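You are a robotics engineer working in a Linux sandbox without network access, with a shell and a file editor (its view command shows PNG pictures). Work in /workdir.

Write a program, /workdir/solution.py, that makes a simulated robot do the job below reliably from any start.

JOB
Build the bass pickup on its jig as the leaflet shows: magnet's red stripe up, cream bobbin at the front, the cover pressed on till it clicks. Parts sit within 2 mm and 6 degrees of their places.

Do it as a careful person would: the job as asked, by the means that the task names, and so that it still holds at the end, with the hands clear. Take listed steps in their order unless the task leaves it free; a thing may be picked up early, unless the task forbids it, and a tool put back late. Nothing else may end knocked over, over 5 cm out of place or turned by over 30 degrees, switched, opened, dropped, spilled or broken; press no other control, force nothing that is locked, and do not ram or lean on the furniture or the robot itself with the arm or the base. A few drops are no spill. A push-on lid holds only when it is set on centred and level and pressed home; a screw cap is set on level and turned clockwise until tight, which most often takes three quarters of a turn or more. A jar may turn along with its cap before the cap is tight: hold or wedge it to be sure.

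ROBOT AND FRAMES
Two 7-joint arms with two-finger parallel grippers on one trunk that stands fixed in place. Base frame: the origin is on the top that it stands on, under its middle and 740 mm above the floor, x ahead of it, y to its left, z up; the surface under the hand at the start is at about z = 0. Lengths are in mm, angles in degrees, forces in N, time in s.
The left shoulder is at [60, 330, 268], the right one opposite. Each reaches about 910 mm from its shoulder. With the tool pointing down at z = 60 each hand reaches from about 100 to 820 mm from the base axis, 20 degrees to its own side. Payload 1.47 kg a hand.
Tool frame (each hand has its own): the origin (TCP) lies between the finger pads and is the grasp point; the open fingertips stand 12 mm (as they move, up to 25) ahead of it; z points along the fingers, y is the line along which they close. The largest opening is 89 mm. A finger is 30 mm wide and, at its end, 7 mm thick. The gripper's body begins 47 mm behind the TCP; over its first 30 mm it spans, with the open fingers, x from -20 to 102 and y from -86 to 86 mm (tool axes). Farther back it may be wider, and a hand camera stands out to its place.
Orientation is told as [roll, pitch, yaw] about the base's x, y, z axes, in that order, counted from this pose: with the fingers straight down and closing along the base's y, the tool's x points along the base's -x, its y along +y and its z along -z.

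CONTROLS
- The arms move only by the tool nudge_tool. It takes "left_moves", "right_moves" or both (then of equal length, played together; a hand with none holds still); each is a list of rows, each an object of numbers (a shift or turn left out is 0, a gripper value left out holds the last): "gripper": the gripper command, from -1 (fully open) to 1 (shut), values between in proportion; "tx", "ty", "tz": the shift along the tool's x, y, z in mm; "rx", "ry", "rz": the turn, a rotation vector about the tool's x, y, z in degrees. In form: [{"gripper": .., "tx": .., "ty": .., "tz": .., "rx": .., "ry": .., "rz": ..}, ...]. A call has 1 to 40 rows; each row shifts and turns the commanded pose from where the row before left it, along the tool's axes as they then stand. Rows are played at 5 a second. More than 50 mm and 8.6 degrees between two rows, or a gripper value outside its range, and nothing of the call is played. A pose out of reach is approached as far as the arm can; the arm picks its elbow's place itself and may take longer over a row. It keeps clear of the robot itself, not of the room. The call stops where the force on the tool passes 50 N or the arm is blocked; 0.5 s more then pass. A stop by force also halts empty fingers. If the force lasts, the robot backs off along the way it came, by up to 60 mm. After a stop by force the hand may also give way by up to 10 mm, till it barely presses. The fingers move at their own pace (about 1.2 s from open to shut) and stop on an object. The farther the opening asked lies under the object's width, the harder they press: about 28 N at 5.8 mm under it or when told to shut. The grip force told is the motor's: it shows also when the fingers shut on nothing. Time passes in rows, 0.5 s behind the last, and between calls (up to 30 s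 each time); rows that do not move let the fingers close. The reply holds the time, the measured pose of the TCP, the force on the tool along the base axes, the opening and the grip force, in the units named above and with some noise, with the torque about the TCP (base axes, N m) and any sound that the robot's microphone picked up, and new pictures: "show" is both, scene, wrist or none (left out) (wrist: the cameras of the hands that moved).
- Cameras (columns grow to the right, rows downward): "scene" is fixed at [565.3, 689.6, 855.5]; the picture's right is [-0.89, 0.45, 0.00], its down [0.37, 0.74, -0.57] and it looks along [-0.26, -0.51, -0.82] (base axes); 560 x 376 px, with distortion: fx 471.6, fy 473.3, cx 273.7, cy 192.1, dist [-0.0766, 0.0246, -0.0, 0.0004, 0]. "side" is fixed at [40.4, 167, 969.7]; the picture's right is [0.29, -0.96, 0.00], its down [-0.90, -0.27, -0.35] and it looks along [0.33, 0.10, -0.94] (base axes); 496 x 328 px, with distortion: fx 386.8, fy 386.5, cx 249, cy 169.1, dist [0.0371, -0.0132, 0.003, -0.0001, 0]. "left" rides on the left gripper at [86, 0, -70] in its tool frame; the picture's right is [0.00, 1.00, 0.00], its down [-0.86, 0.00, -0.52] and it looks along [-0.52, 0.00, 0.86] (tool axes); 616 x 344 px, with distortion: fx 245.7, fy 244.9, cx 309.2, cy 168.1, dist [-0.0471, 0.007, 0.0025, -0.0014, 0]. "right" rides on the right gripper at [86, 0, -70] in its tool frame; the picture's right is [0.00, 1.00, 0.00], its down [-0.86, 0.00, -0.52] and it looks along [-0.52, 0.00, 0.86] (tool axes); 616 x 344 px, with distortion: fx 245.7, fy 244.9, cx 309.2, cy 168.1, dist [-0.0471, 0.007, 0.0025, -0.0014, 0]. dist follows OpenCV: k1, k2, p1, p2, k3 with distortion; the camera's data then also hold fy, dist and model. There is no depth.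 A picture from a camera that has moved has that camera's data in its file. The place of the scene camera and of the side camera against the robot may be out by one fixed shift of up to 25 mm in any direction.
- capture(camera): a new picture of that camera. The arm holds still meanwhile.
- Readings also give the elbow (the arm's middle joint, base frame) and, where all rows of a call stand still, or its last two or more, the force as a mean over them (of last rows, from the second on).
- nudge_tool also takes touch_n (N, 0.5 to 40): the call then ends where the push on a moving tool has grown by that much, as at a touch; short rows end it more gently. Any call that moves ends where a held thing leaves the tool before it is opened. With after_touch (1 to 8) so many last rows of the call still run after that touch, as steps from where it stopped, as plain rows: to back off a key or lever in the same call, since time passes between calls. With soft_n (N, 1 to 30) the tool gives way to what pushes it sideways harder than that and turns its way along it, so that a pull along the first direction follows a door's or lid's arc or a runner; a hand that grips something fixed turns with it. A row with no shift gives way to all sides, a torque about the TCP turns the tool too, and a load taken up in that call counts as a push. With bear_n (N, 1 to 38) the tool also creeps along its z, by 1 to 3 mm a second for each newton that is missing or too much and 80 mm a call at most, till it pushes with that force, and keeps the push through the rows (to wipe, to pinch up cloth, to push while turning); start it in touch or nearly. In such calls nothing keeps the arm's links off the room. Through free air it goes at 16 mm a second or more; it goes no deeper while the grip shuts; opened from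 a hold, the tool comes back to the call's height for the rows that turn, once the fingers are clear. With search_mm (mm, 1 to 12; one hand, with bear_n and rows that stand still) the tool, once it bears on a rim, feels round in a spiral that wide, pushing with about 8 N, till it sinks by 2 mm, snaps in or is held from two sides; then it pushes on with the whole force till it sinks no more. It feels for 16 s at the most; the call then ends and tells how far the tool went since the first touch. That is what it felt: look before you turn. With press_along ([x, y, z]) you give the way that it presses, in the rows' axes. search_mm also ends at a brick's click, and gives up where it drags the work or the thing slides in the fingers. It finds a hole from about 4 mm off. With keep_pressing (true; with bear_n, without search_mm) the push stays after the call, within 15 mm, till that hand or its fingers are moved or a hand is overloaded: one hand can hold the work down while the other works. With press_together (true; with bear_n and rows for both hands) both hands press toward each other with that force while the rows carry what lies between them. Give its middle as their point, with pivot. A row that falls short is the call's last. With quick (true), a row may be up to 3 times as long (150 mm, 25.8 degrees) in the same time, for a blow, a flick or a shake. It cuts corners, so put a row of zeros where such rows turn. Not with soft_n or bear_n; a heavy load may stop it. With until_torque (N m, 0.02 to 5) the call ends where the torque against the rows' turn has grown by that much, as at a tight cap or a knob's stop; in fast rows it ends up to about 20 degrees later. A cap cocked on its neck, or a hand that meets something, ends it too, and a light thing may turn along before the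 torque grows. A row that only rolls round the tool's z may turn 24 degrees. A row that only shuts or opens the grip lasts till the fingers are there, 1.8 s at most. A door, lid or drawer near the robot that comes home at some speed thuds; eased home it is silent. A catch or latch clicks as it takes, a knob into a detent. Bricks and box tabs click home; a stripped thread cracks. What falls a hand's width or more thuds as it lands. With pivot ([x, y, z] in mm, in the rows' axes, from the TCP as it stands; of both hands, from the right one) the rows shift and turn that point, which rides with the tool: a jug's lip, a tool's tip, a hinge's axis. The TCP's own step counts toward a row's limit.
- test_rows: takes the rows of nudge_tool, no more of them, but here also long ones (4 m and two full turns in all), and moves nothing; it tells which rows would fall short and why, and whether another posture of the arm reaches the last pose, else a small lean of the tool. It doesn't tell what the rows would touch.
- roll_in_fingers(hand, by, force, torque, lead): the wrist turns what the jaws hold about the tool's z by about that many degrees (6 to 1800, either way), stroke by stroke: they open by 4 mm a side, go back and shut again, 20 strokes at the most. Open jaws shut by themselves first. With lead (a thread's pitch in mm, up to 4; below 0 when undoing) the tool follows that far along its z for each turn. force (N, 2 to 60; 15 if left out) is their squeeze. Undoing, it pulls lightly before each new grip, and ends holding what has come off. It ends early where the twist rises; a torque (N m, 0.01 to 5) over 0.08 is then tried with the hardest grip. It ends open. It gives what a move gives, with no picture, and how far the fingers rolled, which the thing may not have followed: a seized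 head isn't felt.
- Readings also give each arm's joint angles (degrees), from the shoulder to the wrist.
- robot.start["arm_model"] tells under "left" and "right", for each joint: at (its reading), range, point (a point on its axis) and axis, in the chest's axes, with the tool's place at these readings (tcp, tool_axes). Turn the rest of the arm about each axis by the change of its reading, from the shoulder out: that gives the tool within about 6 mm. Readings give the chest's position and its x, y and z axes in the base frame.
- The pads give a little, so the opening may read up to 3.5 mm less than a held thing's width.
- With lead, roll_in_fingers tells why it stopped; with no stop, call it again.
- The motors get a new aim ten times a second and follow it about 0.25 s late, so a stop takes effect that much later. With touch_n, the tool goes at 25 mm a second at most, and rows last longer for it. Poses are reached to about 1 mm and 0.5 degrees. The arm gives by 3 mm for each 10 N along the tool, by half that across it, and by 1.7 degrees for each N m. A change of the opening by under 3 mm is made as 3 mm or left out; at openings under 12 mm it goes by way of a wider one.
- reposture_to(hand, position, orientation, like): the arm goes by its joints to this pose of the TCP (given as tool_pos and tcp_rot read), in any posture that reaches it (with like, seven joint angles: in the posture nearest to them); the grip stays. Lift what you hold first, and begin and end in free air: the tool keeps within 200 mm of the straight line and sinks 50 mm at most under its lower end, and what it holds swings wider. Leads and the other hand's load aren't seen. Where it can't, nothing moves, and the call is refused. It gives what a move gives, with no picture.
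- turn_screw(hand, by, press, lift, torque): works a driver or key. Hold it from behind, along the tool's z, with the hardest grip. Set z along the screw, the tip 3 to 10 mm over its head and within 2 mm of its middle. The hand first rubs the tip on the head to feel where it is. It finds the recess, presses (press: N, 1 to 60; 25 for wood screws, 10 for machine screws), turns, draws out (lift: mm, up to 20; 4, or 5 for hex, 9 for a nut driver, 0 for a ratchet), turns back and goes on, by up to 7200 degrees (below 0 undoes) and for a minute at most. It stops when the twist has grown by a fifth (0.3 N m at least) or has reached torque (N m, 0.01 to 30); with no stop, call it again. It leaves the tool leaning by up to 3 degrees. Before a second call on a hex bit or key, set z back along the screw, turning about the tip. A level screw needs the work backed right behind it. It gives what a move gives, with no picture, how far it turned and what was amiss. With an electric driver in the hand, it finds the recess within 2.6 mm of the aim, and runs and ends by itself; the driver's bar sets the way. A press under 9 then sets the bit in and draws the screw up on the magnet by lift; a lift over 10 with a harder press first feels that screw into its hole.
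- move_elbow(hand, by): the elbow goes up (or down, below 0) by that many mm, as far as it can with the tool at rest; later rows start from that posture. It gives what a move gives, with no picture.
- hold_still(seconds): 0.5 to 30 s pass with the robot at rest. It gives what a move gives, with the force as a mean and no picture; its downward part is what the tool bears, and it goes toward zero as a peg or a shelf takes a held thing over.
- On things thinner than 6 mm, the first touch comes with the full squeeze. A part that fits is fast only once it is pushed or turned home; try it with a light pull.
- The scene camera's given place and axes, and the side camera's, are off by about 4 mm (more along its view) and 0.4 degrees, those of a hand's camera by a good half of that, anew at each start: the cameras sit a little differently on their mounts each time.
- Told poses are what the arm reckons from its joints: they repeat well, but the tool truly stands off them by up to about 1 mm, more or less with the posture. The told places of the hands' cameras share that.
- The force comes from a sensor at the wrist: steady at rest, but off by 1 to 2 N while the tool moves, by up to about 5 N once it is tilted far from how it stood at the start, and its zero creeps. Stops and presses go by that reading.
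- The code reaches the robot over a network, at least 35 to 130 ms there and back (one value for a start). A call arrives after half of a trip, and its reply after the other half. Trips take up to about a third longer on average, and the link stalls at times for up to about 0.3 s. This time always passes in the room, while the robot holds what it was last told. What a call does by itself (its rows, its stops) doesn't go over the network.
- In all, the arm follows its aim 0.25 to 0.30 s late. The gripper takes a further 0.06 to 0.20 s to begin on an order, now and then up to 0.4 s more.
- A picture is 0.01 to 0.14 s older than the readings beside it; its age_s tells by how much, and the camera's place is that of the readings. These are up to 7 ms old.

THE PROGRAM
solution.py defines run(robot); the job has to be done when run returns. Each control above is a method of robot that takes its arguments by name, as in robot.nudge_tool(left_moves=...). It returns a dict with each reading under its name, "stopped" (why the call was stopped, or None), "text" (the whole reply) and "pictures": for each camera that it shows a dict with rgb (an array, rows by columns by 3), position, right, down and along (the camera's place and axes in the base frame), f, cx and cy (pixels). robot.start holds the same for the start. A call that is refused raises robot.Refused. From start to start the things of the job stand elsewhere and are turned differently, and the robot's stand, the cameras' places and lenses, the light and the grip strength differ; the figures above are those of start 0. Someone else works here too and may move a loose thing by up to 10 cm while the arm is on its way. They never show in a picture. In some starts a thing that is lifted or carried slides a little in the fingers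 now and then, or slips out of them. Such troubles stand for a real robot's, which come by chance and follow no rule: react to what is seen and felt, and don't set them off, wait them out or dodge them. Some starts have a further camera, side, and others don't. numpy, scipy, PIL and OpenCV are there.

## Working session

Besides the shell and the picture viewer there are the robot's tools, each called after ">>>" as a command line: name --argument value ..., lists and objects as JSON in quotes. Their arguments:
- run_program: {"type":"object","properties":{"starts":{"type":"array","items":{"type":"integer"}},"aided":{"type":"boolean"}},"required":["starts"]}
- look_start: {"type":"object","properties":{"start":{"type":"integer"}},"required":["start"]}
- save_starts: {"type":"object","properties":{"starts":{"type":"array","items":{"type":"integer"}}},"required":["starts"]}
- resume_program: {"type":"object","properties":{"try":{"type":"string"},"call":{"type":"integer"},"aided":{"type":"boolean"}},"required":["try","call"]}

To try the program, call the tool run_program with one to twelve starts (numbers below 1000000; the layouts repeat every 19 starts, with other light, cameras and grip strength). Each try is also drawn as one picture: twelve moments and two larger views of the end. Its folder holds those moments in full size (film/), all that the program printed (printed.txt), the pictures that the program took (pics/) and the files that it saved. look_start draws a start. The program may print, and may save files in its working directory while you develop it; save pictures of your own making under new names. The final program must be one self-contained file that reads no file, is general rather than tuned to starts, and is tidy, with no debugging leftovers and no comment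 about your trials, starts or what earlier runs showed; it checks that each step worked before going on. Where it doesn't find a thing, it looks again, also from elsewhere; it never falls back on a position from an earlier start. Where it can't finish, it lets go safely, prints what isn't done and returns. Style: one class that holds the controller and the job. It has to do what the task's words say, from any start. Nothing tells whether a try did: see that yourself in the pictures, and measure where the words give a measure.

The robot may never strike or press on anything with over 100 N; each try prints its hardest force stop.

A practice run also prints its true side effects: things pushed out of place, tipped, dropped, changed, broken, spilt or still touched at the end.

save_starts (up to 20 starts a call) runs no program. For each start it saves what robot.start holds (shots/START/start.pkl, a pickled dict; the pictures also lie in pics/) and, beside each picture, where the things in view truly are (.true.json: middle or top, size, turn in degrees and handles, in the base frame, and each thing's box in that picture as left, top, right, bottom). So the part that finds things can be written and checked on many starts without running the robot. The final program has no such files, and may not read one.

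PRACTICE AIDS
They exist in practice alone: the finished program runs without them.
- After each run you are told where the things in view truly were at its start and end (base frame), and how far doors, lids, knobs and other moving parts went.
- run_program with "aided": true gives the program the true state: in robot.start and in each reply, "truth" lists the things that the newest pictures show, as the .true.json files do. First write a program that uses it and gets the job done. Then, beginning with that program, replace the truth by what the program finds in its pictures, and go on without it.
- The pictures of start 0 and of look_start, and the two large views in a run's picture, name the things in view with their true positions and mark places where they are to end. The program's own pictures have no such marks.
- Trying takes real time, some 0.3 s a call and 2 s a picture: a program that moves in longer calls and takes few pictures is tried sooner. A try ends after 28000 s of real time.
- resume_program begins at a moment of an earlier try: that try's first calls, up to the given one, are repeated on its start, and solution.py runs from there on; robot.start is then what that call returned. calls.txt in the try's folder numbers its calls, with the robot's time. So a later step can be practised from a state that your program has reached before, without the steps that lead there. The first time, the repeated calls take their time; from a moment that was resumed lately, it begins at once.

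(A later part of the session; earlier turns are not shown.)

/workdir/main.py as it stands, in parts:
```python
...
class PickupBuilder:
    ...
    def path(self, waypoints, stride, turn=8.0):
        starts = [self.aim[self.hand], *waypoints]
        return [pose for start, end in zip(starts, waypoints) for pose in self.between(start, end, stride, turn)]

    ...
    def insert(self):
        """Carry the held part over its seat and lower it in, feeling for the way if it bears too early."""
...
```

```bash
cd /workdir; sed -n 800,1125p main.py; cat devtail.py
```

```text
    def lettering(self, views, jig):
        """How much print there is where the jig, in this pose, would have the word FRONT."""
        strip = carry(jig @ frame((0, -31, 0)), top_face(50, 8, 6.4, 0.7))[None]
        amount = 0
        for view in views:
            if carry(inv(jig), self.camera(view)[:3, 3])[1] < 20:
                shades = cv2.remap(view.image, self.project(view, strip).astype(np.float32), None, cv2.INTER_LINEAR).mean(2)
                amount = max(amount, np.mean(shades < 0.8 * np.percentile(shades, 75)))
        return amount

    def on_free_table(self, places, margin):
        on_jig, on_leaflet = carry(inv(self.jig), places).T, carry(inv(self.leaflet), places).T
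        jig = np.minimum(slab(*on_jig[:2], 148, 78), slab(*on_jig[:2], 192, 22))
        return self.off_the_robot(places, 5) & (jig > margin) & ((on_leaflet[1] < -5) | (abs(on_leaflet[0]) > 215))

    def note_things(self, views, centre, radius):
        """Replace what is known within a circle by what these pictures show."""
        self.things = [thing for thing in self.things if norm(thing.pose[:2, 3] - centre) > radius]
        for kind in PARTS:
            if kind.name not in self.built:
                found = self.search(kind, views, centre, radius, lambda places: self.on_free_table(places, -np.inf))
                self.things += [thing for thing in found if thing.score > max(0.12, 0.7 * found[0].score)]
        parts = list(self.things)

        def unclaimed(places, margin=2.0):
            free = self.on_free_table(places, margin)
            for part in parts:
                free &= slab(*carry(inv(part.pose), places).T[:2], *part.kind.size[:2]) > 4
            return free

        maps, points = self.mosaic(views, centre, radius, 11, 2.0, [WOOD])
        wood = points[cv2.erode(maps[WOOD], np.ones((2, 2))) > 0.5] + [0, 0, 1]
        self.wood = np.r_[self.wood[norm(self.wood[:, :2] - centre, axis=1) > radius],
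                          wood[unclaimed(wood) & (norm(wood[:, :2] - centre, axis=1) <= radius)]]
        poles = [thing for kind in (POLE, LYING_POLE) for thing in self.search(kind, views, centre, radius, unclaimed)]
        for pole in sorted(poles, key=lambda pole: -pole.score):
            rivals = [thing for thing in self.things if thing.kind in (POLE, LYING_POLE) and thing.kind is not pole.kind]
            if pole.score > 0.22 and all(norm(rival.pose[:2, 3] - pole.pose[:2, 3]) > 20 for rival in rivals):
                self.things.append(pole)

    def survey(self, place, height=150, radius=210):
        reach = place - SHOULDER[self.hand]
        centre = self.in_the_open(SHOULDER[self.hand] + min(norm(reach), 600) * unit(reach))
        views = self.look_round(centre, height)
        if views:
            self.note_things(views, centre, radius + norm(centre - place) / 2)

    def letdowns_at(self, pose):
        return sum(norm(place - pose[:2, 3]) < 10 for place in self.letdowns)

    def find(self, *kinds):
        """The most promising loose thing of these kinds, surveying further afield as needed."""
        if self.look_again_at is not None:
            place, self.look_again_at = self.look_again_at, None
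            self.survey(place)
        ring = [carry(self.jig, (*(230 * heading(angle)), 0))[:2] for angle in range(0, 360, 60)]
        places = [self.jig[:2, 3]] + ring
        while True:
            merits = [(thing.score * 0.6 ** self.letdowns_at(thing.pose), thing) for thing in self.things if thing.kind in kinds]
            merit, thing = max(merits, key=lambda pair: pair[0], default=(0, None))
            if merit > 0.25 or (thing and not places):
                return thing
            if not places:
                raise RuntimeError(f"no {kinds[0].name} was found")
            self.survey(places.pop(0))

    # Handling things

    def measure(self, thing, grasp):
        """Look at a part from two sides and fit its pose, flat on the table or leaning on something."""
        kind, place, yaw = thing.kind, thing.pose[:2, 3], yaw_of(grasp.pose @ DOWN)
        views = self.look_from(place, 85, [yaw + (90 if self.winding(grasp.pose) < -180 else -90)])
        views.append(self.look(raised(grasp.pose, 55), opening=FULL_OPENING))
        found = self.search(kind, views, place, 25)
        if not found:
            raise RuntimeError(f"the {kind.name} is no longer there")
        flat, flat_quality = self.fit(kind.outline, found[0].pose, views, LYING_FLAT)
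        thing.pose, quality = flat, flat_quality
        for _ in range(3):
            rough = self.align(kind, raised(found[0].pose, 5), views, (5, 5, 8, 9, 9, 4))
            pose, free_quality = self.fit(kind.outline, rough, views, ANY_POSE)
            if free_quality > max(quality, flat_quality + 0.05):
                thing.pose, quality = pose, free_quality
            if quality > 0.75:
                break
        if quality < 0.5:
            raise RuntimeError(f"the {kind.name} could not be measured")

    def measure_pole(self, pole, grasp):
        views = [self.look(raised(grasp.pose, 45), opening=32)]
        found = self.search(POLE, views, pole.pose[:2, 3], 5)
        if not found or found[0].score < 0.25:
            raise RuntimeError("no pole stands there")
        pole.pose = self.fit(POLE.outline, found[0].pose, views, (2, 2) + (0.01,) * 4, reaches=(2.5, 2, 1.5))[0]
        grasp.pose = pole.pose @ grasp.local

    def measure_lying_pole(self, pole):
        views = self.look_round(pole.pose[:2, 3], 80)
        fine = SimpleNamespace(**{**vars(LYING_POLE), "cell": 0.7, "yaws": range(0, 180, 3)})
        found = self.search(fine, views, pole.pose[:2, 3], 10) if views else []
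        if not found or found[0].score < 0.25:
            raise RuntimeError("no pole lies there")
        pole.pose = found[0].pose

    def take(self, thing, grasp):
        self.go(raised(grasp.pose, 32), opening=grasp.opening, rest=2)
        self.move(grasp.pose, stride=5, touch_n=5, rest=1)
        short = self.tool()[2, 3] - grasp.pose[2, 3]
        if short > 3:
            raise RuntimeError(f"the fingers met something beside the {thing.kind.name}")
        self.grip(0)
        if abs(self.opening() - grasp.width) > 2.5:
            self.grip(grasp.opening)
            raise RuntimeError(f"the {thing.kind.name} is not between the fingers")
        local = inv(self.tool()) @ thing.pose
        local[1, 3] = inv(grasp.local)[1, 3]
        self.held = SimpleNamespace(kind=thing.kind, pose=local, width=self.opening(), opening=grasp.opening)
        self.things = [other for other in self.things if other is not thing]
        self.rise(45)

    def release(self):
        held, self.held = self.held, None
        self.grip(held.opening)

    def put_down(self):
        """Set what the hand holds on a free spot of the mat."""
        kind, local, shoulder = self.held.kind, self.held.pose, SHOULDER[self.hand]
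        spots = [spot for spot in carry(self.jig, top_face(500, 440, 0, 20))[:, :2]
                 if 330 < norm(spot - shoulder) < 560 and not self.way_out(spot)]
        everything = np.vstack([self.obstacles(spot)[::3, :2] for spot in spots[::25]])
        room = cKDTree(everything).query(spots)[0]
        for index in np.argsort(-room)[:12]:
            spot, options = spots[index], []
            obstacles = self.obstacles(spot)
            for turn in range(0, 360, 30):
                pose = frame((*spot, 0), bearing(spot - shoulder) + turn)
                later = min(self.crowding(option.pose, option.opening, obstacles) + abs(self.wrist_radius(option.pose) - 400) / 50
                            for option in self.raising_grasps(SimpleNamespace(pose=pose))) if kind is LYING_POLE else 0
                options.append(SimpleNamespace(pose=pose @ inv(local), thing=pose, opening=self.held.opening, cost=later))
            choice = self.choose(options, worst=12)
            if choice:
                break
        else:
            raise RuntimeError(f"there is no room to put the {kind.name} down")
        self.go(raised(choice.pose, 45), choice.pose[2, 3] + 55)
        self.move(raised(choice.pose, -6), stride=3, touch_n=4)
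        self.release()
        self.things.append(SimpleNamespace(kind=kind, score=1.0, pose=choice.thing))
        self.rise(45)

    def raising_grasps(self, pole):
        """Leaning grips with a corner of the fingers on either end of a lying pole."""
        lean = np.radians(-RAISING_LEAN)
        tips = (2.5 - POLE_LENGTH / 2 + 15 * np.cos(lean), 0, 15 * np.sin(lean) - 1)
        return [self.grasp_option(pole, frame(yaw=yaw) @ hand_pose(tips, 0, RAISING_LEAN, 9.5), 9.5, 0) for yaw in (0, 180)]

    def stand_up(self, pole):
        """Stand a lying pole on its end, or first move it to where there is room for that."""
        self.plan_grasp(pole)
        self.measure_lying_pole(pole)
        grasp = None if self.letdowns_at(pole.pose) % 2 else self.choose(self.raising_grasps(pole), pole, worst=6)
        if grasp:
            self.take(pole, grasp)
            upright = frame(yaw=yaw_of(grasp.local @ DOWN)) @ frame((POLE_LENGTH / 2, 0, POLE_RADIUS), pitch=-90)
            self.held.kind, self.held.pose = POLE, self.held.pose @ upright
        else:
            self.take(pole, self.plan_grasp(pole))
        self.put_down()

    # Building

    def seat_of(self, kind):
        if kind is POLE:
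            bobbin, x = POLE_HOLES[self.poles_in]
            return self.jig @ self.built[bobbin.name] @ frame((x, 0, PLATE_TOP - bobbin.seat[2]))
        if kind is PLATE:
            return self.jig @ frame(kind.seat)
        return self.jig @ raised(self.built[PLATE.name], -PLATE.seat[2]) @ frame(kind.seat)

    def check_hold(self, view):
        """Measure the part in the fingers, where it may have slid or swung about the closing line."""
        kind, guess = self.held.kind, view.tool @ self.held.pose
        spread = np.array((0.5, 6, 4, 6, 0.4, 0.4) if kind is PLATE else (6, 0.5, 4, 0.3, 6, 0.4))
        pose, quality = self.fit(kind.outline, guess, [view], spread)
        for _ in range(3):
            if quality < 0.75:
                again = self.fit(kind.outline, self.align(kind, guess, [view], spread * 1.3), [view], spread)
                pose, quality = max((pose, quality), again, key=lambda result: result[1])
        if quality < 0.5:
            raise RuntimeError(f"the {kind.name} could not be measured in the fingers")
        self.held.pose = inv(view.tool) @ pose

    def insert(self):
        """Carry the held part over its seat and lower it in, feeling for the way if it bears too early."""
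        kind = self.held.kind
        seat = self.seat_of(kind)
        start = yaw_of(self.held.pose @ DOWN) if kind is POLE else 0
        turns = range(0, 360, 30 if kind is POLE else 180)
        seats = [seat @ frame(yaw=turn - yaw_of(inv(self.held.pose) @ DOWN) * (kind is POLE)) for turn in turns]
        choice = self.choose([SimpleNamespace(pose=raised(pose @ inv(self.held.pose), 12), seat=pose, opening=self.held.width,
                                              cost=4.0 * (turn % 180 != 0)) for turn, pose in zip(turns, seats)])
        if choice is None:
            raise RuntimeError(f"the {kind.name} cannot be brought to the jig in this grip")
        hover = (54 if len(self.built) > 2 else 44) - seat[2, 3]
        for _ in range(3):
            above = raised(choice.seat @ inv(self.held.pose), hover)
            if kind is POLE:
                self.go(above, above[2, 3], rest=2)
            else:
                self.check_hold(self.look(above, above[2, 3]))
            goal = choice.seat @ inv(self.held.pose)
            self.move(raised(goal, hover - 2), rest=1)
            self.move(raised(goal, kind.let_go), stride=2.5, touch_n=5)
            if self.tool()[2, 3] - goal[2, 3] > kind.entered:
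                down = -self.tool()[2, :3]
                self.play([{}, {}, {}], bear_n=8, search_mm=5, press_along=np.round(down, 3).tolist())
                self.aim[self.hand] = self.tool()
            if self.tool()[2, 3] - goal[2, 3] < kind.entered + 1:
                return
            self.rise(above[2, 3] - self.tool()[2, 3])
        raise RuntimeError(f"the {kind.name} did not go in")

    def press_home(self):
        """Push the cover down, still in the grip, until it clicks."""
        for _ in range(9):
            if self.clicked or abs(self.readings[self.hand + "_ft_force"][2]) > 40:
                break
            self.move(raised(self.aim[self.hand], -2), stride=1, rest=2)
        if not self.clicked:
            raise RuntimeError("the cover did not click")
        self.move(raised(self.tool(), 0.3), stride=2, rest=1)

    def check_seated(self, kind):
        """Measure a part that has just been released on the jig."""
        seat, yaw = self.seat_of(kind), yaw_of(self.aim[self.hand] @ DOWN)
        side = 90 if self.winding(self.aim[self.hand]) < -180 else -90
        views = [self.look(raised(self.aim[self.hand], 50))] + self.look_from(seat[:2, 3], 105, [yaw + side])
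        pose, quality = self.fit(kind.outline, seat, views, (3, 3, 3, 2, 3, 3), self.screens(), (4, 3, 2, 1.5, 1.5))
        off = to_step(inv(seat) @ pose)
        if quality < 0.5 or norm(off[:2]) > 1.8 or off[2] > 1.6 or abs(off[3]) > 4 or norm(off[4:]) > 2.5:
            self.things.append(SimpleNamespace(kind=kind, score=1.0, pose=pose))
            raise RuntimeError(f"the {kind.name} does not sit right")
        pose = inv(self.jig) @ pose
        self.built[kind.name] = frame((*pose[:2, 3], kind.seat[2]), yaw_of(pose))
        self.things = [thing for thing in self.things if thing.kind is not kind]

    def check_pole_seated(self):
        seat = self.seat_of(POLE)
        view = self.look(raised(self.aim[self.hand], 45), opening=None)
        pose, quality = self.fit(POLE.outline, seat, [view], (2, 2) + (0.01,) * 4, reaches=(2.5, 2, 1.5))
        self.poles_in += 1

    def fit_part(self, kind):
        self.target = thing = self.find(kind)
        self.measure(thing, self.plan_grasp(thing))
        self.take(thing, self.plan_grasp(thing))
        self.target = None
        self.insert()
        if kind is COVER:
            self.press_home()
        self.release()
        self.check_seated(kind)

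    def fit_pole(self):
        self.target = pole = self.find(POLE, LYING_POLE)
        if pole.kind is LYING_POLE:
            self.stand_up(pole)
            return
        grasp = self.plan_grasp(pole)
        self.measure_pole(pole, grasp)
        self.take(pole, grasp)
        self.target = None
        self.insert()
        self.release()
        self.check_pole_seated()

    def recover(self):
        """Get the hand free and clear after a setback."""
        if self.target is not None and not self.held and self.look_again_at is None:
            self.look_again_at = self.target.pose[:2, 3]
            self.letdowns.append(self.look_again_at)
            self.things = [thing for thing in self.things if thing is not self.target]
        self.target = None
        self.aim[self.hand] = self.tool()
        self.rise(max(CRUISE - self.tool()[2, 3], 0))
        if self.held:
            self.put_down()

    def persist(self, step, done):
        troubled = False
        while not done():
            try:
                if troubled:
                    troubled = False
                    self.recover()
                step()
            except RuntimeError as trouble:
                print(f"Setback: {trouble}")
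                troubled = True
                self.setbacks += 1
                if self.setbacks > MAX_SETBACKS:
                    raise

    def build(self):
        self.target = None
        self.find_jig()
        for kind in PARTS:
            if kind is COVER:
                self.survey(self.jig[:2, 3], 200, 280)
                self.persist(self.fit_pole, lambda: self.poles_in == len(POLE_HOLES))
            self.persist(lambda: self.fit_part(kind), lambda: kind.name in self.built)

    def run(self):
        try:
            self.build()
            print("The pickup is built and the cover has clicked.")
        except RuntimeError as trouble:
            print(f"Giving up: {trouble}")
        self.recover()
        self.rise(100)


def run(robot):
    PickupBuilder(robot).run()


# ---- development only ----
import pickle, time, traceback, sys, os
def fm(T): return np.round(np.r_[T[:3,3],Rotation.from_matrix(T[:3,:3]).as_euler('xyz',degrees=True)],1).tolist()
class Rec:
    def __init__(s,r,log=None):
        s.r=r; s.start=r.start; s.Refused=r.Refused; s.log=[('start',None,r.start)]
    def __getattr__(s,k):
        f=getattr(s.r,k)
        def g(**a):
            try: out=f(**a)
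            except s.Refused as e: s.log.append((k,a,str(e))); raise
            s.log.append((k,a,out)); return dict(out)
        return g
def short(x):
    if isinstance(x,np.ndarray): return str(fm(x if x[2,2]>-.2 else x@DOWN) if x.shape==(4,4) else np.round(x,1).tolist() if x.size<8 else x.shape).replace(' ','')
    if isinstance(x,SimpleNamespace):
        d=vars(x)
        if 'pattern' in d: return x.name
        if 'told' in d: return 'v%s'%d.get('n','')
        return '<'+' '.join(short(d[k]) if k in('kind','pose') else k[0]+'=%.2f'%d[k] for k in ('kind','pose','score','cost') if k in d)+'>'
    if isinstance(x,(list,tuple)): return '['+' '.join(short(y) for y in x[:6])+('..%d'%len(x) if len(x)>6 else '')+']'
    if isinstance(x,(float,np.floating)): return '%.2f'%x
    return 'fn' if callable(x) else str(x)
def instrument(b,out):
    depth=[0]; b.views=[]; b.t0=time.time()
    def w(t): out.write('%s%s\n'%(' '*depth[0],t)); out.flush()
    b.w=w
    def stamp(): return '#%d t%.0f r%.0f'%(len(b.robot.log)-1,b.readings['clock'],time.time()-b.t0)
    def wrap(name,enter=True,res=False,args=slice(None)):
        f=getattr(b,name)
        def g(*a,**k):
            if enter: w('%s(%s) %s'%(name,' '.join(short(x) for x in a[args]),stamp()))
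            depth[0]+=1
            try: r=f(*a,**k)
            except RuntimeError as e:
                if not getattr(e,'seen',0): e.seen=1; w('!! %s %s'%(e,stamp()))
                raise
            finally: depth[0]-=1
            if res: w('%s%s -> %s'%(name,'' if enter else '(%s)'%' '.join(short(x) for x in a[args]),short(r)))
            return r
        setattr(b,name,g)
    for n in 'find_jig calibrate park survey fit_part fit_pole measure measure_pole measure_lying_pole take put_down stand_up insert press_home check_seated check_pole_seated recover release'.split(): wrap(n)
    wrap('fit',False,True,slice(2,3)); wrap('align',False,True,slice(0,0)); wrap('choose',False,True,slice(0,0)); wrap('lettering',False,True,slice(0,0))
    f0=b.search
    def search(kind,views,centre,radius,*a):
        r=f0(kind,views,centre,radius,*a)
        if radius<100 or kind in (JIG,LEAFLET): w('search(%s) -> %s'%(short(views),short(r[:2])))
        return r
    b.search=search
    f1=b.note_things
    def note(*a):
        f1(*a); w('things '+short(a[0])+' '+'; '.join('%s %.0f,%.0f %.2f'%(t.kind.name,*t.pose[:2,3],t.score) for t in b.things))
    b.note_things=note
    f2=b.view_of
    def view_of(*a):
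        v=f2(*a); v.n=len(b.robot.log)-1; b.views.append(v)
        for o in b.views[:-16]: o.classes=None
        return v
    b.view_of=view_of
    f3=b.play
    def play(rows,opening=None,show='none',**k):
        n=len(b.robot.log)
        try: return f3(rows,opening,show,**k)
        finally:
            r=b.robot.log[-1][2]; h=b.hand
            if isinstance(r,dict) and (k or r['stopped'] or 'heard' in r['text'] or len(rows)==1 or abs(r[h+'_ft_force'][2])>4):
                w('play#%d %s %s F%s op%.1f gf%.0f %s %s'%(n,list(k),short(b.tool()),short(np.array(r[h+'_ft_force'])),b.opening(),r[h+'_grip_force'],(r['stopped'] or '').partition(': ')[2][:44],r['text'].partition('heard:')[2].split('\n')[0]))
    b.play=play
    f4=b.check_hold
    def hold(v):
        old=b.held.pose; f4(v); w('hold change %s'%short(to_step(inv(old)@b.held.pose)))
    b.check_hold=hold
    f5=b.within_reach
    def wr(pose,ap):
        r=f5(pose,ap)
        if not r: w('unreachable %s %s'%(short(pose),str(b.robot.log[-1][2].get('text','') if isinstance(b.robot.log[-1][2],dict) else b.robot.log[-1][2])[:130].replace('\n',' ')))
        return r
    b.within_reach=wr
def run(robot):
    rec=Rec(robot); b=PickupBuilder(rec); instrument(b,open('trace.txt','w'))
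    try: JOB(b)
    except Exception: b.w(traceback.format_exc()); print('CRASH',traceback.format_exc()[-300:])
    finally: pickle.dump(rec.log,open('rec.pkl','wb'))
def JOB(b): b.run()
```

```bash
cd /workdir; grep -n "fit_part\|!!" runs/015_start7/trace.txt | head -20; awk '/fit_part\(black/{c++} c>=1 && c<=2' runs/015_start7/trace.txt | head -90 | cut -c1-220
```

```text
19:fit_part(baseplate) #16 t57 r107
34:  !! the part slipped out of the fingers #23 t80 r163
36:fit_part(baseplate) #24 t81 r166
65:fit_part(magnet) #41 t128 r280
88:fit_part(cream bobbin) #55 t162 r386
110:fit_part(black bobbin) #70 t192 r470
131:  !! the left hand did not get where it was sent #82 t233 r728
134:fit_part(black bobbin) #83 t233 r730
159: !! neither hand reaches the black bobbin #107 t287 r875
162:fit_part(black bobbin) #108 t288 r877
179:  !! the fingers met something beside the black bobbin #122 t315 r979
181:fit_part(black bobbin) #123 t316 r985
211:  !! the black bobbin could not be measured #143 t368 r1177
214:fit_part(black bobbin) #144 t370 r1184
244:  !! the black bobbin could not be measured #164 t422 r1391
247:fit_part(black bobbin) #165 t424 r1398
277:  !! the black bobbin could not be measured #185 t476 r1597
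280:fit_part(black bobbin) #186 t478 r1600
310:  !! the black bobbin could not be measured #206 t530 r1748
313:fit_part(black bobbin) #207 t532 r1753
fit_part(black bobbin) #70 t192 r470
 choose() -> <[479.9,287.5,33.5,0.0,0.0,-130.0] c=0.08>
 measure(<black bobbin [479.9,287.5,0.0,0.0,0.0,50.0] s=0.72> <[479.9,287.5,33.5,0.0,0.0,-130.0] c=0.08>) #70 t192 r470
  choose() -> <[479.9,287.5,97.1,0.0,0.0,140.0] c=0.02>
  search([v71 v72]) -> [<black bobbin [483.9,289.5,0.0,0.0,0.0,50.0] s=0.78>]
  fit([v71 v72]) -> [[483.2,288.7,0.1,0.0,-0.0,45.1] 0.95]
  align() -> [482.9,289.3,-1.7,3.5,1.4,45.3]
  fit([v71 v72]) -> [[483.2,288.7,0.1,0.0,-0.2,45.1] 0.95]
 choose() -> <[483.2,288.7,33.5,-0.0,0.0,-134.9] c=0.06>
 take(<black bobbin [483.2,288.7,0.1,0.0,-0.0,45.1] s=0.72> <[483.2,288.7,33.5,-0.0,0.0,-134.9] c=0.06>) #72 t198 r483
  play#74 ['touch_n'] [482.6,288.9,33.6,-0.2,0.1,-135.0] F[0.1,-0.5,0.3] op29.2 gf0  
  play#75 [] [482.7,288.8,33.8,-0.2,0.1,-135.0] F[0.1,-0.4,0.6] op22.2 gf28  
 insert() #76 t205 r501
  choose() -> <[360.5,190.1,73.7,-0.2,0.1,-135.3] c=0.15>
  fit([v77]) -> [[360.3,190.8,53.7,0.4,-0.1,44.4] 0.90]
  hold change [0.3,-0.4,-0.3,0.0,-0.1,-0.3]
  play#79 ['touch_n'] [359.7,190.3,74.1,-0.2,0.3,-134.9] F[-0.3,-0.3,0.8] op22.2 gf28 the force on the tool changed by as much as  
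  play#80 ['bear_n', 'search_mm', 'press_along'] [359.7,191.4,66.6,1.3,0.0,-135.0] F[6.5,-7.0,9.6] op22.2 gf28  
 release() #80 t229 r703
  play#81 [] [359.7,191.4,66.5,1.3,0.0,-135.0] F[-0.2,-0.5,0.0] op29.2 gf0  
 check_seated(black bobbin) #81 t231 r721
  !! the left hand did not get where it was sent #82 t233 r728
recover() #82 t233 r728
 play#83 [] [353.9,194.2,110.6,0.4,-0.4,-135.0] F[0.1,-0.3,0.1] op29.2 gf0  
fit_part(black bobbin) #83 t233 r730
 survey([352.7,198.5]) #83 t233 r730
  choose() -> <[352.7,198.5,162.1,0.0,0.0,-69.2] c=1.12>
  choose() -> <[352.7,198.5,162.1,0.0,0.0,-159.2] c=0.04>
  choose() -> <[352.7,198.5,162.1,0.0,0.0,110.8] c=0.04>
  choose() -> <[352.7,198.5,162.1,0.0,0.0,20.8] c=1.12>
  things [v84 v85 v86 v87] pole 262,-13 0.95; pole 217,10 0.92; pole 366,-14 0.87; pole 752,191 0.34; lying pole 696,209 0.31; lying pole 558,152 0.31; lying pole 12,49 0.30; pole 595,162 0.30; lying pole 414,-175 0.29; 
 survey([189.9,36.0]) #87 t247 r769
  choose() -> <[217.5,52.2,162.1,0.0,0.0,-15.5] c=1.12>
  choose() -> <[217.5,52.2,162.1,0.0,0.0,74.5] c=0.04>
  choose() -> <[217.5,52.2,162.1,0.0,0.0,164.5] c=0.04>
  choose() -> <[217.5,52.2,162.1,0.0,0.0,-105.5] c=1.12>
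  things [v89 v91 v93 v95] pole 752,191 0.34; lying pole 696,209 0.31; lying pole 558,152 0.31; pole 595,162 0.30; lying pole 414,-175 0.29; pole 743,193 0.29; lying pole 714,211 0.28; lying pole 647,167 0.27; lying pole
  unreachable [46.9,14.3,33.5,0.0,0.0,100.0] left hand would fall short: row 4, 5, 6 (row 4: the arm would meet the robot's body; short by 43.0 mm and 0.0 degrees; no clear po
 choose() -> None
 park() #96 t262 r812
 calibrate() #98 t269 r826
  choose() -> <[352.7,198.5,122.1,0.0,0.0,16.0] c=1.12>
  choose() -> <[352.7,198.5,122.1,0.0,0.0,-74.0] c=0.04>
  choose() -> <[352.7,198.5,122.1,0.0,0.0,-164.0] c=0.04>
  choose() -> <[352.7,198.5,122.1,0.0,0.0,106.0] c=1.12>
  search([v100 v102 v104 v106]) -> [<jig [352.7,198.5,0.0,0.0,0.0,48.0] s=0.37>]
  fit([v100 v102 v104 v106]) -> [[353.4,198.1,-0.0,0.0,0.0,-135.1] 0.92]
  unreachable [48.3,6.5,33.5,0.0,0.0,-80.0] right hand would fall short: row 4, 5, 6 (row 4: the arm would meet the robot's body; short by 45.0 mm and 0.0 degrees; no clear p
 choose() -> None
 !! neither hand reaches the black bobbin #107 t287 r875
recover() #107 t287 r875
 play#108 [] [352.1,198.2,122.2,-0.1,-0.1,105.9] F[0.2,-0.5,-0.3] op88.9 gf0  
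```

```bash
cd /workdir; cat > rr.py <<'E'
import pickle,sys,numpy as np
def load(run): return pickle.load(open(f'/workdir/runs/{run}/rec.pkl','rb'))
def show(L,a,b,rows=3,full=False):
    for n in range(a,b+1):
        m,k,r=L[n]
        k=dict(k); mv=[x for x in k if x.endswith('_moves')]
        h=mv[0][:-6] if mv else 'left'
        R=k.pop(mv[0]) if mv else []
        tot={c:round(sum(x.get(c,0) for x in R),1) for c in ('tx','ty','tz','rx','ry','rz')}
        print('#%d'%n,m,h,len(R),'rows',{c:v for c,v in tot.items() if v},k)
        if isinstance(r,dict) and h+'_tool_pos' in r:
            print('    ',r[h+'_tool_pos'],r[h+'_tcp_rot'],'F',r[h+'_ft_force'],'op',r[h+'_opening'],'t',r['clock'],r['stopped'])
            if full: print('    ',r['text'][:full].replace('\n',' | '))
        else: print('    ',str(r if not isinstance(r,dict) else r['text'])[:300])
if __name__=='__main__':
    show(load(sys.argv[1]),int(sys.argv[2]),int(sys.argv[3]),full=int(sys.argv[4]) if len(sys.argv)>4 else 0)
E
ls -la runs/015_start7/rec.pkl; python rr.py 015_start7 77 83 520
```

```text
-rw-r--r-- 1 agent agent 281405849 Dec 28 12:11 runs/015_start7/rec.pkl
#77 nudge_tool left 10 rows {'tx': -156.5, 'ty': -16.9, 'tz': -9.3, 'rx': 0.2, 'ry': 0.1, 'rz': 0.4} {'show': 'wrist'}
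     [359.9, 190.4, 87.7] [-0.6, 0.1, -135.4] F [-0.2, -0.4, -0.2] op 22.2 t 207.3 None
     clock: 207.3 | left_tool_pos: [359.9, 190.4, 87.7] | left_tcp_rot: [-0.6, 0.1, -135.4] | left_ft_force: [-0.2, -0.4, -0.2] | left_mean force: [-0.43, -0.62, -0.25] | left_wrist_torque: [0.08, -0.01, 0.01] | left_opening: 22.2 | left_grip_force: 27.9 | left_joint angles: [25.6, -11.7, -0.5, 155.4, -0.7, 36.8, 70.3] | left_elbow: [53.0, 333.9, 566.1] | right_tool_pos: [289.2, -347.1, 295.0] | right_tcp_rot: [0.0, 0.0, 175.8] | right_ft_force: [-0.1, 0.3, 0.1] | right_mean force: [0.2, 0.03, 0.03] | right_wrist_torque: [-0.04, -0.02, 0.0] | right_
#78 nudge_tool left 2 rows {'tx': -0.2, 'ty': -0.4, 'tz': 1.8, 'rx': -0.1, 'ry': -0.1, 'rz': -0.3} {'show': 'none'}
     [359.8, 190.4, 85.4] [-0.2, 0.3, -134.9] F [0.0, -0.5, -0.1] op 22.2 t 208.4 None
     clock: 208.4 | left_tool_pos: [359.8, 190.4, 85.4] | left_tcp_rot: [-0.2, 0.3, -134.9] | left_ft_force: [0.0, -0.5, -0.1] | left_wrist_torque: [0.07, 0.02, 0.01] | left_opening: 22.2 | left_grip_force: 27.7 | left_joint angles: [25.5, -11.6, -0.4, 156.0, -0.7, 35.7, 70.8] | left_elbow: [53.0, 333.9, 566.1] | right_tool_pos: [289.2, -347.1, 295.0] | right_tcp_rot: [0.0, 0.0, 175.8] | right_ft_force: [0.2, 0.1, 0.1] | right_wrist_torque: [-0.02, 0.03, 0.01] | right_opening: 88.9 | right_grip_force: 0.1 | right_joint angles: [26.1, -54.8, -19.0, 1
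#79 nudge_tool left 11 rows {'tz': 27.0} {'show': 'none', 'touch_n': 5}
     [359.7, 190.3, 74.1] [-0.2, 0.3, -134.9] F [-0.3, -0.3, 0.8] op 22.2 t 210.3 stopped in row 7 (left hand): the force on the tool changed by as much as was asked; the commanded pose now lies on the row's line, as far along as the tool got
     clock: 210.3 | left_tool_pos: [359.7, 190.3, 74.1] | left_tcp_rot: [-0.2, 0.3, -134.9] | left_ft_force: [-0.3, -0.3, 0.8] | left_wrist_torque: [0.06, 0.0, 0.01] | left_opening: 22.2 | left_grip_force: 27.7 | left_joint angles: [25.4, -9.5, -0.3, 156.4, -0.7, 33.2, 70.8] | left_elbow: [63.0, 328.9, 565.9] | right_tool_pos: [289.2, -347.1, 295.0] | right_tcp_rot: [0.0, 0.0, 175.8] | right_ft_force: [-0.1, 0.1, -0.1] | right_wrist_torque: [-0.01, 0.0, 0.0] | right_opening: 88.9 | right_grip_force: 0.0 | right_joint angles: [26.1, -54.8, -19.0, 145
#80 nudge_tool left 3 rows {} {'show': 'none', 'bear_n': 8, 'search_mm': 5, 'press_along': [-0.005, 0.003, 1.0]}
     [359.7, 191.4, 66.6] [1.3, 0.0, -135.0] F [6.5, -7.0, 9.6] op 22.2 t 228.6 None
     clock: 228.6 | left_tool_pos: [359.7, 191.4, 66.6] | left_tcp_rot: [1.3, 0.0, -135.0] | left_ft_force: [6.5, -7.0, 9.6] | left_mean force: [0.73, -1.13, 7.15] | left_wrist_torque: [-0.07, -0.04, 0.09] | left_opening: 22.2 | left_grip_force: 28.1 | left_joint angles: [24.5, -9.0, 0.2, 158.0, 1.0, 29.7, 68.8] | left_elbow: [65.8, 327.0, 566.0] | right_tool_pos: [289.1, -347.1, 295.0] | right_tcp_rot: [0.0, 0.0, 175.8] | right_ft_force: [0.0, -0.1, -0.1] | right_mean force: [0.14, 0.01, 0.08] | right_wrist_torque: [0.02, 0.0, 0.01] | right_opening
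#81 nudge_tool left 1 rows {} {'show': 'none'}
     [359.7, 191.4, 66.5] [1.3, 0.0, -135.0] F [-0.2, -0.5, 0.0] op 29.2 t 231.0 None
     clock: 231.0 | left_tool_pos: [359.7, 191.4, 66.5] | left_tcp_rot: [1.3, 0.0, -135.0] | left_ft_force: [-0.2, -0.5, 0.0] | left_mean force: [0.05, -0.63, 0.2] | left_wrist_torque: [0.08, -0.01, 0.0] | left_opening: 29.2 | left_grip_force: 0.1 | left_joint angles: [24.4, -8.9, 0.3, 158.0, 1.0, 29.7, 68.8] | left_elbow: [65.8, 327.0, 566.0] | right_tool_pos: [289.2, -347.1, 295.0] | right_tcp_rot: [0.0, 0.0, 175.8] | right_ft_force: [0.3, 0.1, -0.2] | right_mean force: [0.14, -0.04, 0.02] | right_wrist_torque: [-0.01, 0.04, 0.01] | right_opening:
#82 nudge_tool left 5 rows {'ty': 1.1, 'tz': -50.0} {'show': 'wrist'}
     [353.9, 194.4, 109.5] [0.4, -0.4, -135.0] F [0.2, -0.3, 0.0] op 29.2 t 232.6 None
     clock: 232.6 | left_tool_pos: [353.9, 194.4, 109.5] | left_tcp_rot: [0.4, -0.4, -135.0] | left_ft_force: [0.2, -0.3, 0.0] | left_mean force: [-0.23, -0.27, 0.15] | left_wrist_torque: [0.06, 0.05, 0.0] | left_opening: 29.2 | left_grip_force: 0.0 | left_joint angles: [24.1, -17.3, 0.5, 156.2, 0.9, 40.8, 68.8] | left_elbow: [25.9, 344.9, 563.1] | right_tool_pos: [289.2, -347.1, 295.0] | right_tcp_rot: [0.0, 0.0, 175.8] | right_ft_force: [0.1, -0.1, -0.1] | right_mean force: [0.19, -0.01, -0.01] | right_wrist_torque: [0.01, 0.02, 0.01] | right_open
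#83 nudge_tool left 1 rows {} {'show': 'none'}
     [353.9, 194.2, 110.6] [0.4, -0.4, -135.0] F [0.1, -0.3, 0.1] op 29.2 t 233.4 None
     clock: 233.4 | left_tool_pos: [353.9, 194.2, 110.6] | left_tcp_rot: [0.4, -0.4, -135.0] | left_ft_force: [0.1, -0.3, 0.1] | left_mean force: [0.03, -0.38, 0.01] | left_wrist_torque: [0.06, 0.03, 0.0] | left_opening: 29.2 | left_grip_force: 0.1 | left_joint angles: [24.1, -17.4, 0.5, 156.2, 0.9, 41.0, 68.8] | left_elbow: [25.9, 344.9, 563.1] | right_tool_pos: [289.2, -347.1, 295.0] | right_tcp_rot: [0.0, 0.0, 175.8] | right_ft_force: [0.2, 0.0, 0.0] | right_mean force: [0.17, 0.04, -0.09] | right_wrist_torque: [0.0, 0.02, 0.0] | right_opening: 8
```

```bash
cd /workdir; sed -n 1,110p runs/015_start7/trace.txt | cut -c1-260
```

```text
find_jig() #0 t0 r0
 search([v0 v0 v1 v2 v3 v4..8]) -> [<jig [354.0,196.0,0.0,0.0,0.0,48.0] s=0.74> <jig [426.0,-72.0,0.0,0.0,0.0,90.0] s=0.31>]
 search([v0 v0 v1 v2 v3 v4..8]) -> [<leaflet [546.0,76.0,0.0,0.0,0.0,-140.0] s=0.90> <leaflet [714.0,204.0,0.0,0.0,0.0,-144.0] s=0.37>]
 park() #6 t22 r40
 calibrate() #8 t30 r52
  choose() -> <[354.0,196.0,122.1,0.0,0.0,20.5] c=1.12>
  choose() -> <[354.0,196.0,122.1,0.0,0.0,110.5] c=0.04>
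  choose() -> <[354.0,196.0,122.1,0.0,0.0,-159.5] c=0.04>
  choose() -> <[354.0,196.0,122.1,0.0,0.0,-69.5] c=1.12>
  search([v9 v10 v11 v12]) -> [<jig [354.0,200.0,0.0,0.0,0.0,48.0] s=0.78>]
  fit([v9 v10 v11 v12]) -> [[352.7,198.5,0.0,-0.0,0.0,-135.1] 0.97]
  lettering() -> 0.50
  lettering() -> 0
  choose() -> <[352.7,198.5,247.1,0.0,0.0,-49.2] c=1.69>
  choose() -> <[352.7,198.5,247.1,0.0,0.0,-139.2] c=0.12>
  choose() -> <[352.7,198.5,247.1,0.0,0.0,130.8] c=0.01>
  choose() -> <[352.7,198.5,247.1,0.0,0.0,40.8] c=0.69>
  things [v9 v10 v11 v12 v13 v14..8] baseplate 331,349 0.81; magnet 492,214 0.64; cream bobbin 549,189 0.55; black bobbin 481,287 0.70; cover 329,73 0.56; pole 235,213 0.96; pole 312,247 0.96; pole 262,-13 0.95; pole 217,10 0.92; pole 218,334 0.90; pole 247,16
fit_part(baseplate) #16 t57 r107
 choose() -> <[330.7,348.5,24.0,0.0,0.0,-130.0] c=0.04>
 measure(<baseplate [330.7,348.5,0.0,0.0,0.0,140.0] s=0.81> <[330.7,348.5,24.0,0.0,0.0,-130.0] c=0.04>) #16 t57 r107
  choose() -> <[330.7,348.5,97.1,0.0,0.0,140.0] c=0.04>
  search([v17 v18]) -> [<baseplate [328.7,348.5,0.0,0.0,0.0,140.0] s=0.85>]
  fit([v17 v18]) -> [[329.5,347.8,-0.1,-0.0,0.0,137.1] 0.98]
  align() -> [329.8,347.9,0.0,2.0,0.1,137.3]
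  fit([v17 v18]) -> [[329.4,347.8,-0.1,-0.2,0.2,137.2] 0.99]
 choose() -> <[329.5,347.8,23.9,0.0,0.0,-132.9] c=0.04>
 take(<baseplate [329.5,347.8,-0.1,-0.0,0.0,137.1] s=0.81> <[329.5,347.8,23.9,0.0,0.0,-132.9] c=0.04>) #18 t70 r137
  play#20 ['touch_n'] [329.6,347.9,23.9,0.1,-0.2,-132.6] F[0.0,-0.5,0.1] op88.9 gf0  
  play#21 [] [329.5,347.9,24.0,0.1,-0.1,-133.1] F[0.1,-0.5,0.3] op81.1 gf28  
 insert() #22 t77 r153
  choose() -> <[352.8,198.5,56.1,0.1,-0.1,134.7] c=0.00>
  play#23 [] [343.9,257.5,68.5,0.1,-0.1,171.2] F[-0.2,-0.1,0.1] op0.0 gf14 the held thing left the tool; the commanded  
  !! the part slipped out of the fingers #23 t80 r163
recover() #23 t80 r163
fit_part(baseplate) #24 t81 r166
 survey([343.9,257.5]) #24 t81 r166
  choose() -> <[343.9,257.5,162.1,0.0,0.0,-59.3] c=1.12>
  choose() -> <[343.9,257.5,162.1,0.0,0.0,-149.3] c=0.04>
  choose() -> <[343.9,257.5,162.1,0.0,0.0,120.7] c=0.04>
  choose() -> <[343.9,257.5,162.1,0.0,0.0,30.7] c=1.12>
  things [v25 v26 v27 v28] cream bobbin 549,189 0.55; pole 262,-13 0.95; pole 217,10 0.92; pole 366,-14 0.87; pole 752,191 0.34; lying pole 696,209 0.31; lying pole 558,152 0.31; lying pole 12,49 0.30; pole 595,162 0.30; lying pole 414,-175 0.29; pole 743,193 
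 choose() -> <[339.9,289.5,24.0,0.0,0.0,-170.0] c=0.00>
 measure(<baseplate [339.9,289.5,0.0,0.0,0.0,100.0] s=0.67> <[339.9,289.5,24.0,0.0,0.0,-170.0] c=0.00>) #28 t96 r201
  choose() -> <[339.9,289.5,97.1,0.0,0.0,100.0] c=0.17>
  search([v29 v30]) -> [<baseplate [339.9,289.5,0.0,0.0,0.0,100.0] s=0.71>]
  fit([v29 v30]) -> [[340.4,289.3,0.3,-0.0,-0.0,101.5] 0.52]
  align() -> [341.0,289.7,5.1,-1.3,4.9,100.7]
  fit([v29 v30]) -> [[340.7,289.7,4.8,-2.9,4.4,102.2] 0.98]
 choose() -> <[339.1,291.3,28.7,4.4,2.9,-167.6] c=0.00>
 take(<baseplate [340.7,289.7,4.8,-2.9,4.4,102.2] s=0.67> <[339.1,291.3,28.7,4.4,2.9,-167.6] c=0.00>) #30 t105 r220
  play#32 ['touch_n'] [338.9,291.8,28.6,4.5,2.7,-167.6] F[-0.3,-0.2,0.0] op88.9 gf0  
  play#33 [] [339.0,291.8,28.8,4.5,2.7,-167.6] F[0.0,0.0,-0.1] op81.1 gf27  
 insert() #34 t112 r237
  choose() -> <[352.7,198.5,56.1,0.1,-0.2,135.0] c=0.00>
  fit([v35]) -> [[352.4,197.7,42.8,2.2,0.2,45.3] 0.93]
  hold change [-0.7,-0.3,-1.1,2.2,0.1,0.1]
  play#37 ['touch_n'] [352.8,200.0,51.2,-0.1,1.9,134.7] F[-1.0,-0.1,-0.1] op81.1 gf28 the force on the tool changed by as much as  
  play#38 ['bear_n', 'search_mm', 'press_along'] [352.3,199.9,44.1,0.1,1.3,135.0] F[-0.2,-0.1,0.0] op81.1 gf27 it sank and bears again, or is held from two 
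 release() #38 t121 r265
  play#39 [] [352.3,199.9,44.1,0.1,1.3,135.0] F[-0.4,-0.1,0.3] op88.5 gf0  
 check_seated(baseplate) #39 t122 r269
  choose() -> <[352.7,198.5,117.1,0.0,0.0,-135.0] c=0.15>
  fit([v40 v41]) -> [[352.4,198.6,19.7,-0.7,0.1,-135.2] 0.93]
fit_part(magnet) #41 t128 r280
 choose() -> <[492.4,214.0,27.6,0.0,0.0,80.0] c=23.46>
 measure(<magnet [492.4,214.0,0.0,0.0,0.0,80.0] s=0.58> <[492.4,214.0,27.6,0.0,0.0,80.0] c=23.46>) #41 t128 r280
  choose() -> <[492.4,214.0,97.1,0.0,0.0,170.0] c=0.00>
  search([v42 v43]) -> [<magnet [493.9,214.0,0.0,0.0,0.0,80.0] s=0.76>]
  fit([v42 v43]) -> [[493.4,214.1,-0.3,0.0,0.0,83.9] 0.98]
  align() -> [493.2,214.3,-2.1,1.1,-0.2,83.8]
  fit([v42 v43]) -> [[493.4,214.2,-0.6,-0.7,0.0,83.9] 0.97]
 choose() -> <[493.4,214.1,25.7,0.0,0.0,83.9] c=24.12>
 take(<magnet [493.4,214.1,-0.3,0.0,0.0,83.9] s=0.58> <[493.4,214.1,25.7,0.0,0.0,83.9] c=24.12>) #44 t134 r295
  play#46 ['touch_n'] [493.8,214.0,25.5,0.1,0.0,83.8] F[-0.3,0.2,0.2] op18.7 gf0 the force on the tool changed by as much as  
  play#47 [] [493.8,213.9,25.4,0.1,0.0,83.8] F[0.2,0.2,0.2] op12.1 gf28  
 insert() #48 t141 r312
  choose() -> <[352.5,198.8,59.4,0.1,-0.0,-135.3] c=19.19>
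  fit([v49]) -> [[351.4,197.6,41.6,-0.0,0.1,-135.6] 0.87]
  hold change [1.1,0.5,-2.2,-0.0,-0.0,-0.1]
  play#51 ['touch_n'] [352.6,199.4,51.4,0.1,0.1,-135.1] F[0.1,-0.3,-0.3] op12.1 gf28 the force on the tool changed by as much as  
  play#52 ['bear_n', 'search_mm', 'press_along'] [352.6,198.8,48.1,0.3,0.4,-133.6] F[0.0,0.4,0.7] op12.1 gf28 it sank and bears again, or is held from two 
 release() #52 t156 r370
  play#53 [] [352.6,198.7,48.0,0.3,0.4,-133.6] F[0.0,-0.1,0.1] op19.1 gf0  
 check_seated(magnet) #53 t157 r374
  choose() -> <[352.4,198.6,117.1,0.0,0.0,136.4] c=0.00>
  fit([v54 v55]) -> [[352.7,198.1,22.4,1.0,0.1,-134.0] 0.85]
fit_part(cream bobbin) #55 t162 r386
 choose() -> <[548.7,188.5,29.7,0.0,0.0,80.0] c=24.20>
 measure(<cream bobbin [548.7,188.5,0.0,0.0,0.0,80.0] s=0.55> <[548.7,188.5,29.7,0.0,0.0,80.0] c=24.20>) #56 t162 r386
  choose() -> <[548.7,188.5,97.1,0.0,0.0,170.0] c=0.00>
  search([v58 v59]) -> [<cream bobbin [550.7,188.5,0.0,0.0,0.0,80.0] s=0.69>]
  fit([v58 v59]) -> [[550.4,189.1,0.1,0.0,0.0,76.1] 0.98]
  align() -> [549.8,189.0,-0.3,1.8,0.2,76.0]
  fit([v58 v59]) -> [[550.1,189.2,0.1,1.5,0.1,76.1] 0.99]
 choose() -> <[550.4,189.1,29.8,0.0,0.0,76.1] c=23.54>
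 take(<cream bobbin [550.4,189.1,0.1,0.0,0.0,76.1] s=0.55> <[550.4,189.1,29.8,0.0,0.0,76.1] c=23.54>) #60 t169 r401
  play#62 ['touch_n'] [550.5,188.6,30.0,0.1,0.1,75.8] F[-0.1,-0.4,0.0] op29.2 gf0  
  play#63 [] [550.5,188.6,30.1,0.1,0.1,75.8] F[0.2,-0.7,0.3] op22.2 gf28  
 insert() #64 t176 r418
  choose() -> <[344.5,207.2,70.0,0.1,0.1,-135.4] c=0.14>
  fit([v65]) -> [[344.2,206.2,43.7,-0.1,0.3,-135.6] 0.95]
  hold change [0.6,0.0,0.2,-0.0,0.4,-0.5]
  play#67 ['touch_n'] [345.7,207.3,58.1,0.2,-0.4,-134.9] F[0.4,-0.4,0.8] op22.2 gf27 the force on the tool changed by as much as  
 release() #67 t185 r456
  play#68 [] [344.7,207.6,58.3,0.2,-0.4,-134.9] F[0.1,-0.4,0.2] op29.2 gf0  
 check_seated(cream bobbin) #68 t186 r461
  choose() -> <[344.2,206.9,117.1,0.0,0.0,135.1] c=0.00>
  fit([v69 v70]) -> [[343.8,206.5,28.0,-1.1,0.3,-135.2] 0.94]
fit_part(black bobbin) #70 t192 r470
```

```bash
cd /workdir; cat > /tmp/a.py <<'E'
import sys; sys.path.insert(0,'/workdir')
from rr import *
L=load('015_start7')
for n in (38,52,80,81,67,68):
    t=L[n][2]['text'].split('\n')
    print(n,[x for x in t if not x.startswith(('left_','right_','chest'))], L[n][2]['left_tool_pos'])
    print({k:v for k,v in L[n][2].items() if not k.startswith(('left_','right_','chest','text','pictures'))})
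pickle.dump(L[:84],open('/workdir/runs/015_start7/rec.pkl','wb'))
E
python /tmp/a.py; grep -m2 things runs/015_start7/trace.txt | cut -c1-1500; df -h /workdir | tail -1
```

```text
38 ['clock: 120.8', "left joints allow a turn about the tool's z of: [150.0, -200.0]", 'the left tool went since the first touch: [-0.2, 0.1, -6.9]', 'stopped in row 3 (left hand): it sank and bears again, or is held from two sides; the commanded pose is now the measured one'] [352.3, 199.9, 44.1]
{'stopped': 'stopped in row 3 (left hand): it sank and bears again, or is held from two sides; the commanded pose is now the measured one', 'clock': 120.8, "left joints allow a turn about the tool's z of": [150.0, -200.0], 'the left tool went since the first touch': [-0.2, 0.1, -6.9], 'stopped in row 3 (left hand)': 'it sank and bears again, or is held from two sides; the commanded pose is now the measured one'}
52 ['clock: 155.8', "left joints allow a turn about the tool's z of: [250.0, -110.0]", 'the left tool went since the first touch: [-0.7, -0.7, -0.1]', 'stopped in row 3 (left hand): it sank and bears again, or is held from two sides; the commanded pose is now the measured one'] [352.6, 198.8, 48.1]
{'stopped': 'stopped in row 3 (left hand): it sank and bears again, or is held from two sides; the commanded pose is now the measured one', 'clock': 155.8, "left joints allow a turn about the tool's z of": [250.0, -110.0], 'the left tool went since the first touch': [-0.7, -0.7, -0.1], 'stopped in row 3 (left hand)': 'it sank and bears again, or is held from two sides; the commanded pose is now the measured one'}
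80 ['clock: 228.6', "left joints allow a turn about the tool's z of: [250.0, -110.0]", 'the left tool went since the first touch: [-0.8, 1.5, 0.4]'] [359.7, 191.4, 66.6]
{'stopped': None, 'clock': 228.6, "left joints allow a turn about the tool's z of": [250.0, -110.0], 'the left tool went since the first touch': [-0.8, 1.5, 0.4]}
81 ['clock: 231.0', "left joints allow a turn about the tool's z of: [250.0, -110.0]"] [359.7, 191.4, 66.5]
{'stopped': None, 'clock': 231.0, "left joints allow a turn about the tool's z of": [250.0, -110.0]}
67 ['clock: 185.1', "left joints allow a turn about the tool's z of: [250.0, -150.0]", "stopped in row 7 (left hand): the force on the tool changed by as much as was asked; the commanded pose now lies on the row's line, as far along as the tool got"] [345.7, 207.3, 58.1]
{'stopped': "stopped in row 7 (left hand): the force on the tool changed by as much as was asked; the commanded pose now lies on the row's line, as far along as the tool got", 'clock': 185.1, "left joints allow a turn about the tool's z of": [250.0, -150.0], 'stopped in row 7 (left hand)': "the force on the tool changed by as much as was asked; the commanded pose now lies on the row's line, as far along as the tool got"}
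68 ['clock: 186.4', "left joints allow a turn about the tool's z of: [250.0, -150.0]"] [344.7, 207.6, 58.3]
{'stopped': None, 'clock': 186.4, "left joints allow a turn about the tool's z of": [250.0, -150.0]}
  things [v9 v10 v11 v12 v13 v14..8] baseplate 331,349 0.81; magnet 492,214 0.64; cream bobbin 549,189 0.55; black bobbin 481,287 0.70; cover 329,73 0.56; pole 235,213 0.96; pole 312,247 0.96; pole 262,-13 0.95; pole 217,10 0.92; pole 218,334 0.90; pole 247,167 0.89; pole 366,-14 0.87; pole 158,247 0.83; pole 752,191 0.34; lying pole 696,209 0.31; lying pole 558,152 0.31; lying pole 486,238 0.31; lying pole 12,49 0.30; pole 595,162 0.30; lying pole 414,-175 0.29; lying pole 498,190 0.29; pole 743,193 0.29; pole 478,180 0.28; lying pole 714,211 0.28; lying pole 647,167 0.27; lying pole 660,179 0.27; lying pole 30,43 0.27; pole 99,252 0.26; pole 408,-121 0.25; pole 90,253 0.25; pole 81,256 0.24; pole 734,197 0.24; pole 659,219 0.23; pole -0,291 0.23
  things [v25 v26 v27 v28] cream bobbin 549,189 0.55; pole 262,-13 0.95; pole 217,10 0.92; pole 366,-14 0.87; pole 752,191 0.34; lying pole 696,209 0.31; lying pole 558,152 0.31; lying pole 12,49 0.30; pole 595,162 0.30; lying pole 414,-175 0.29; pole 743,193 0.29; lying pole 714,211 0.28; lying pole 647,167 0.27; lying pole 660,179 0.27; lying pole 30,43 0.27; pole 99,252 0.26; pole 408,-121 0.25; pole 90,253 0.25; pole 81,256 0.24; pole 734,197 0.24; pole 659,219 0.23; pole -0,291 0.23; baseplate 340,290 0.67; magnet 492,214 0.58; cream bobbin 520,144 0.22; cream bobbin 530,190 0.18; black bobbin 480,288 0.72; cover 330,80 0.36; cover 378,68 0.26; pole 158,246 0.97; pole 235,212 0.97; pole 218,334 0.95; pole 312,246 0.89; pole 247,168 0.88; pole 486,236 0.46; pole 479,200 0.30; pole 508,194 0.29; pole 541,240 0.28; lying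 pole 279,145 0.26; lying pole 273,178 0.26; lying pole 431,218 0.26; lying pole 407,272 0.26; lying pole 333,121 0.26; lying pole 426,264 0.25; pole 506,186 0.25; pole 469,190 0.23; pole 478,250 0.22
/dev/vda        252G  2.0G   80G   3% /
```

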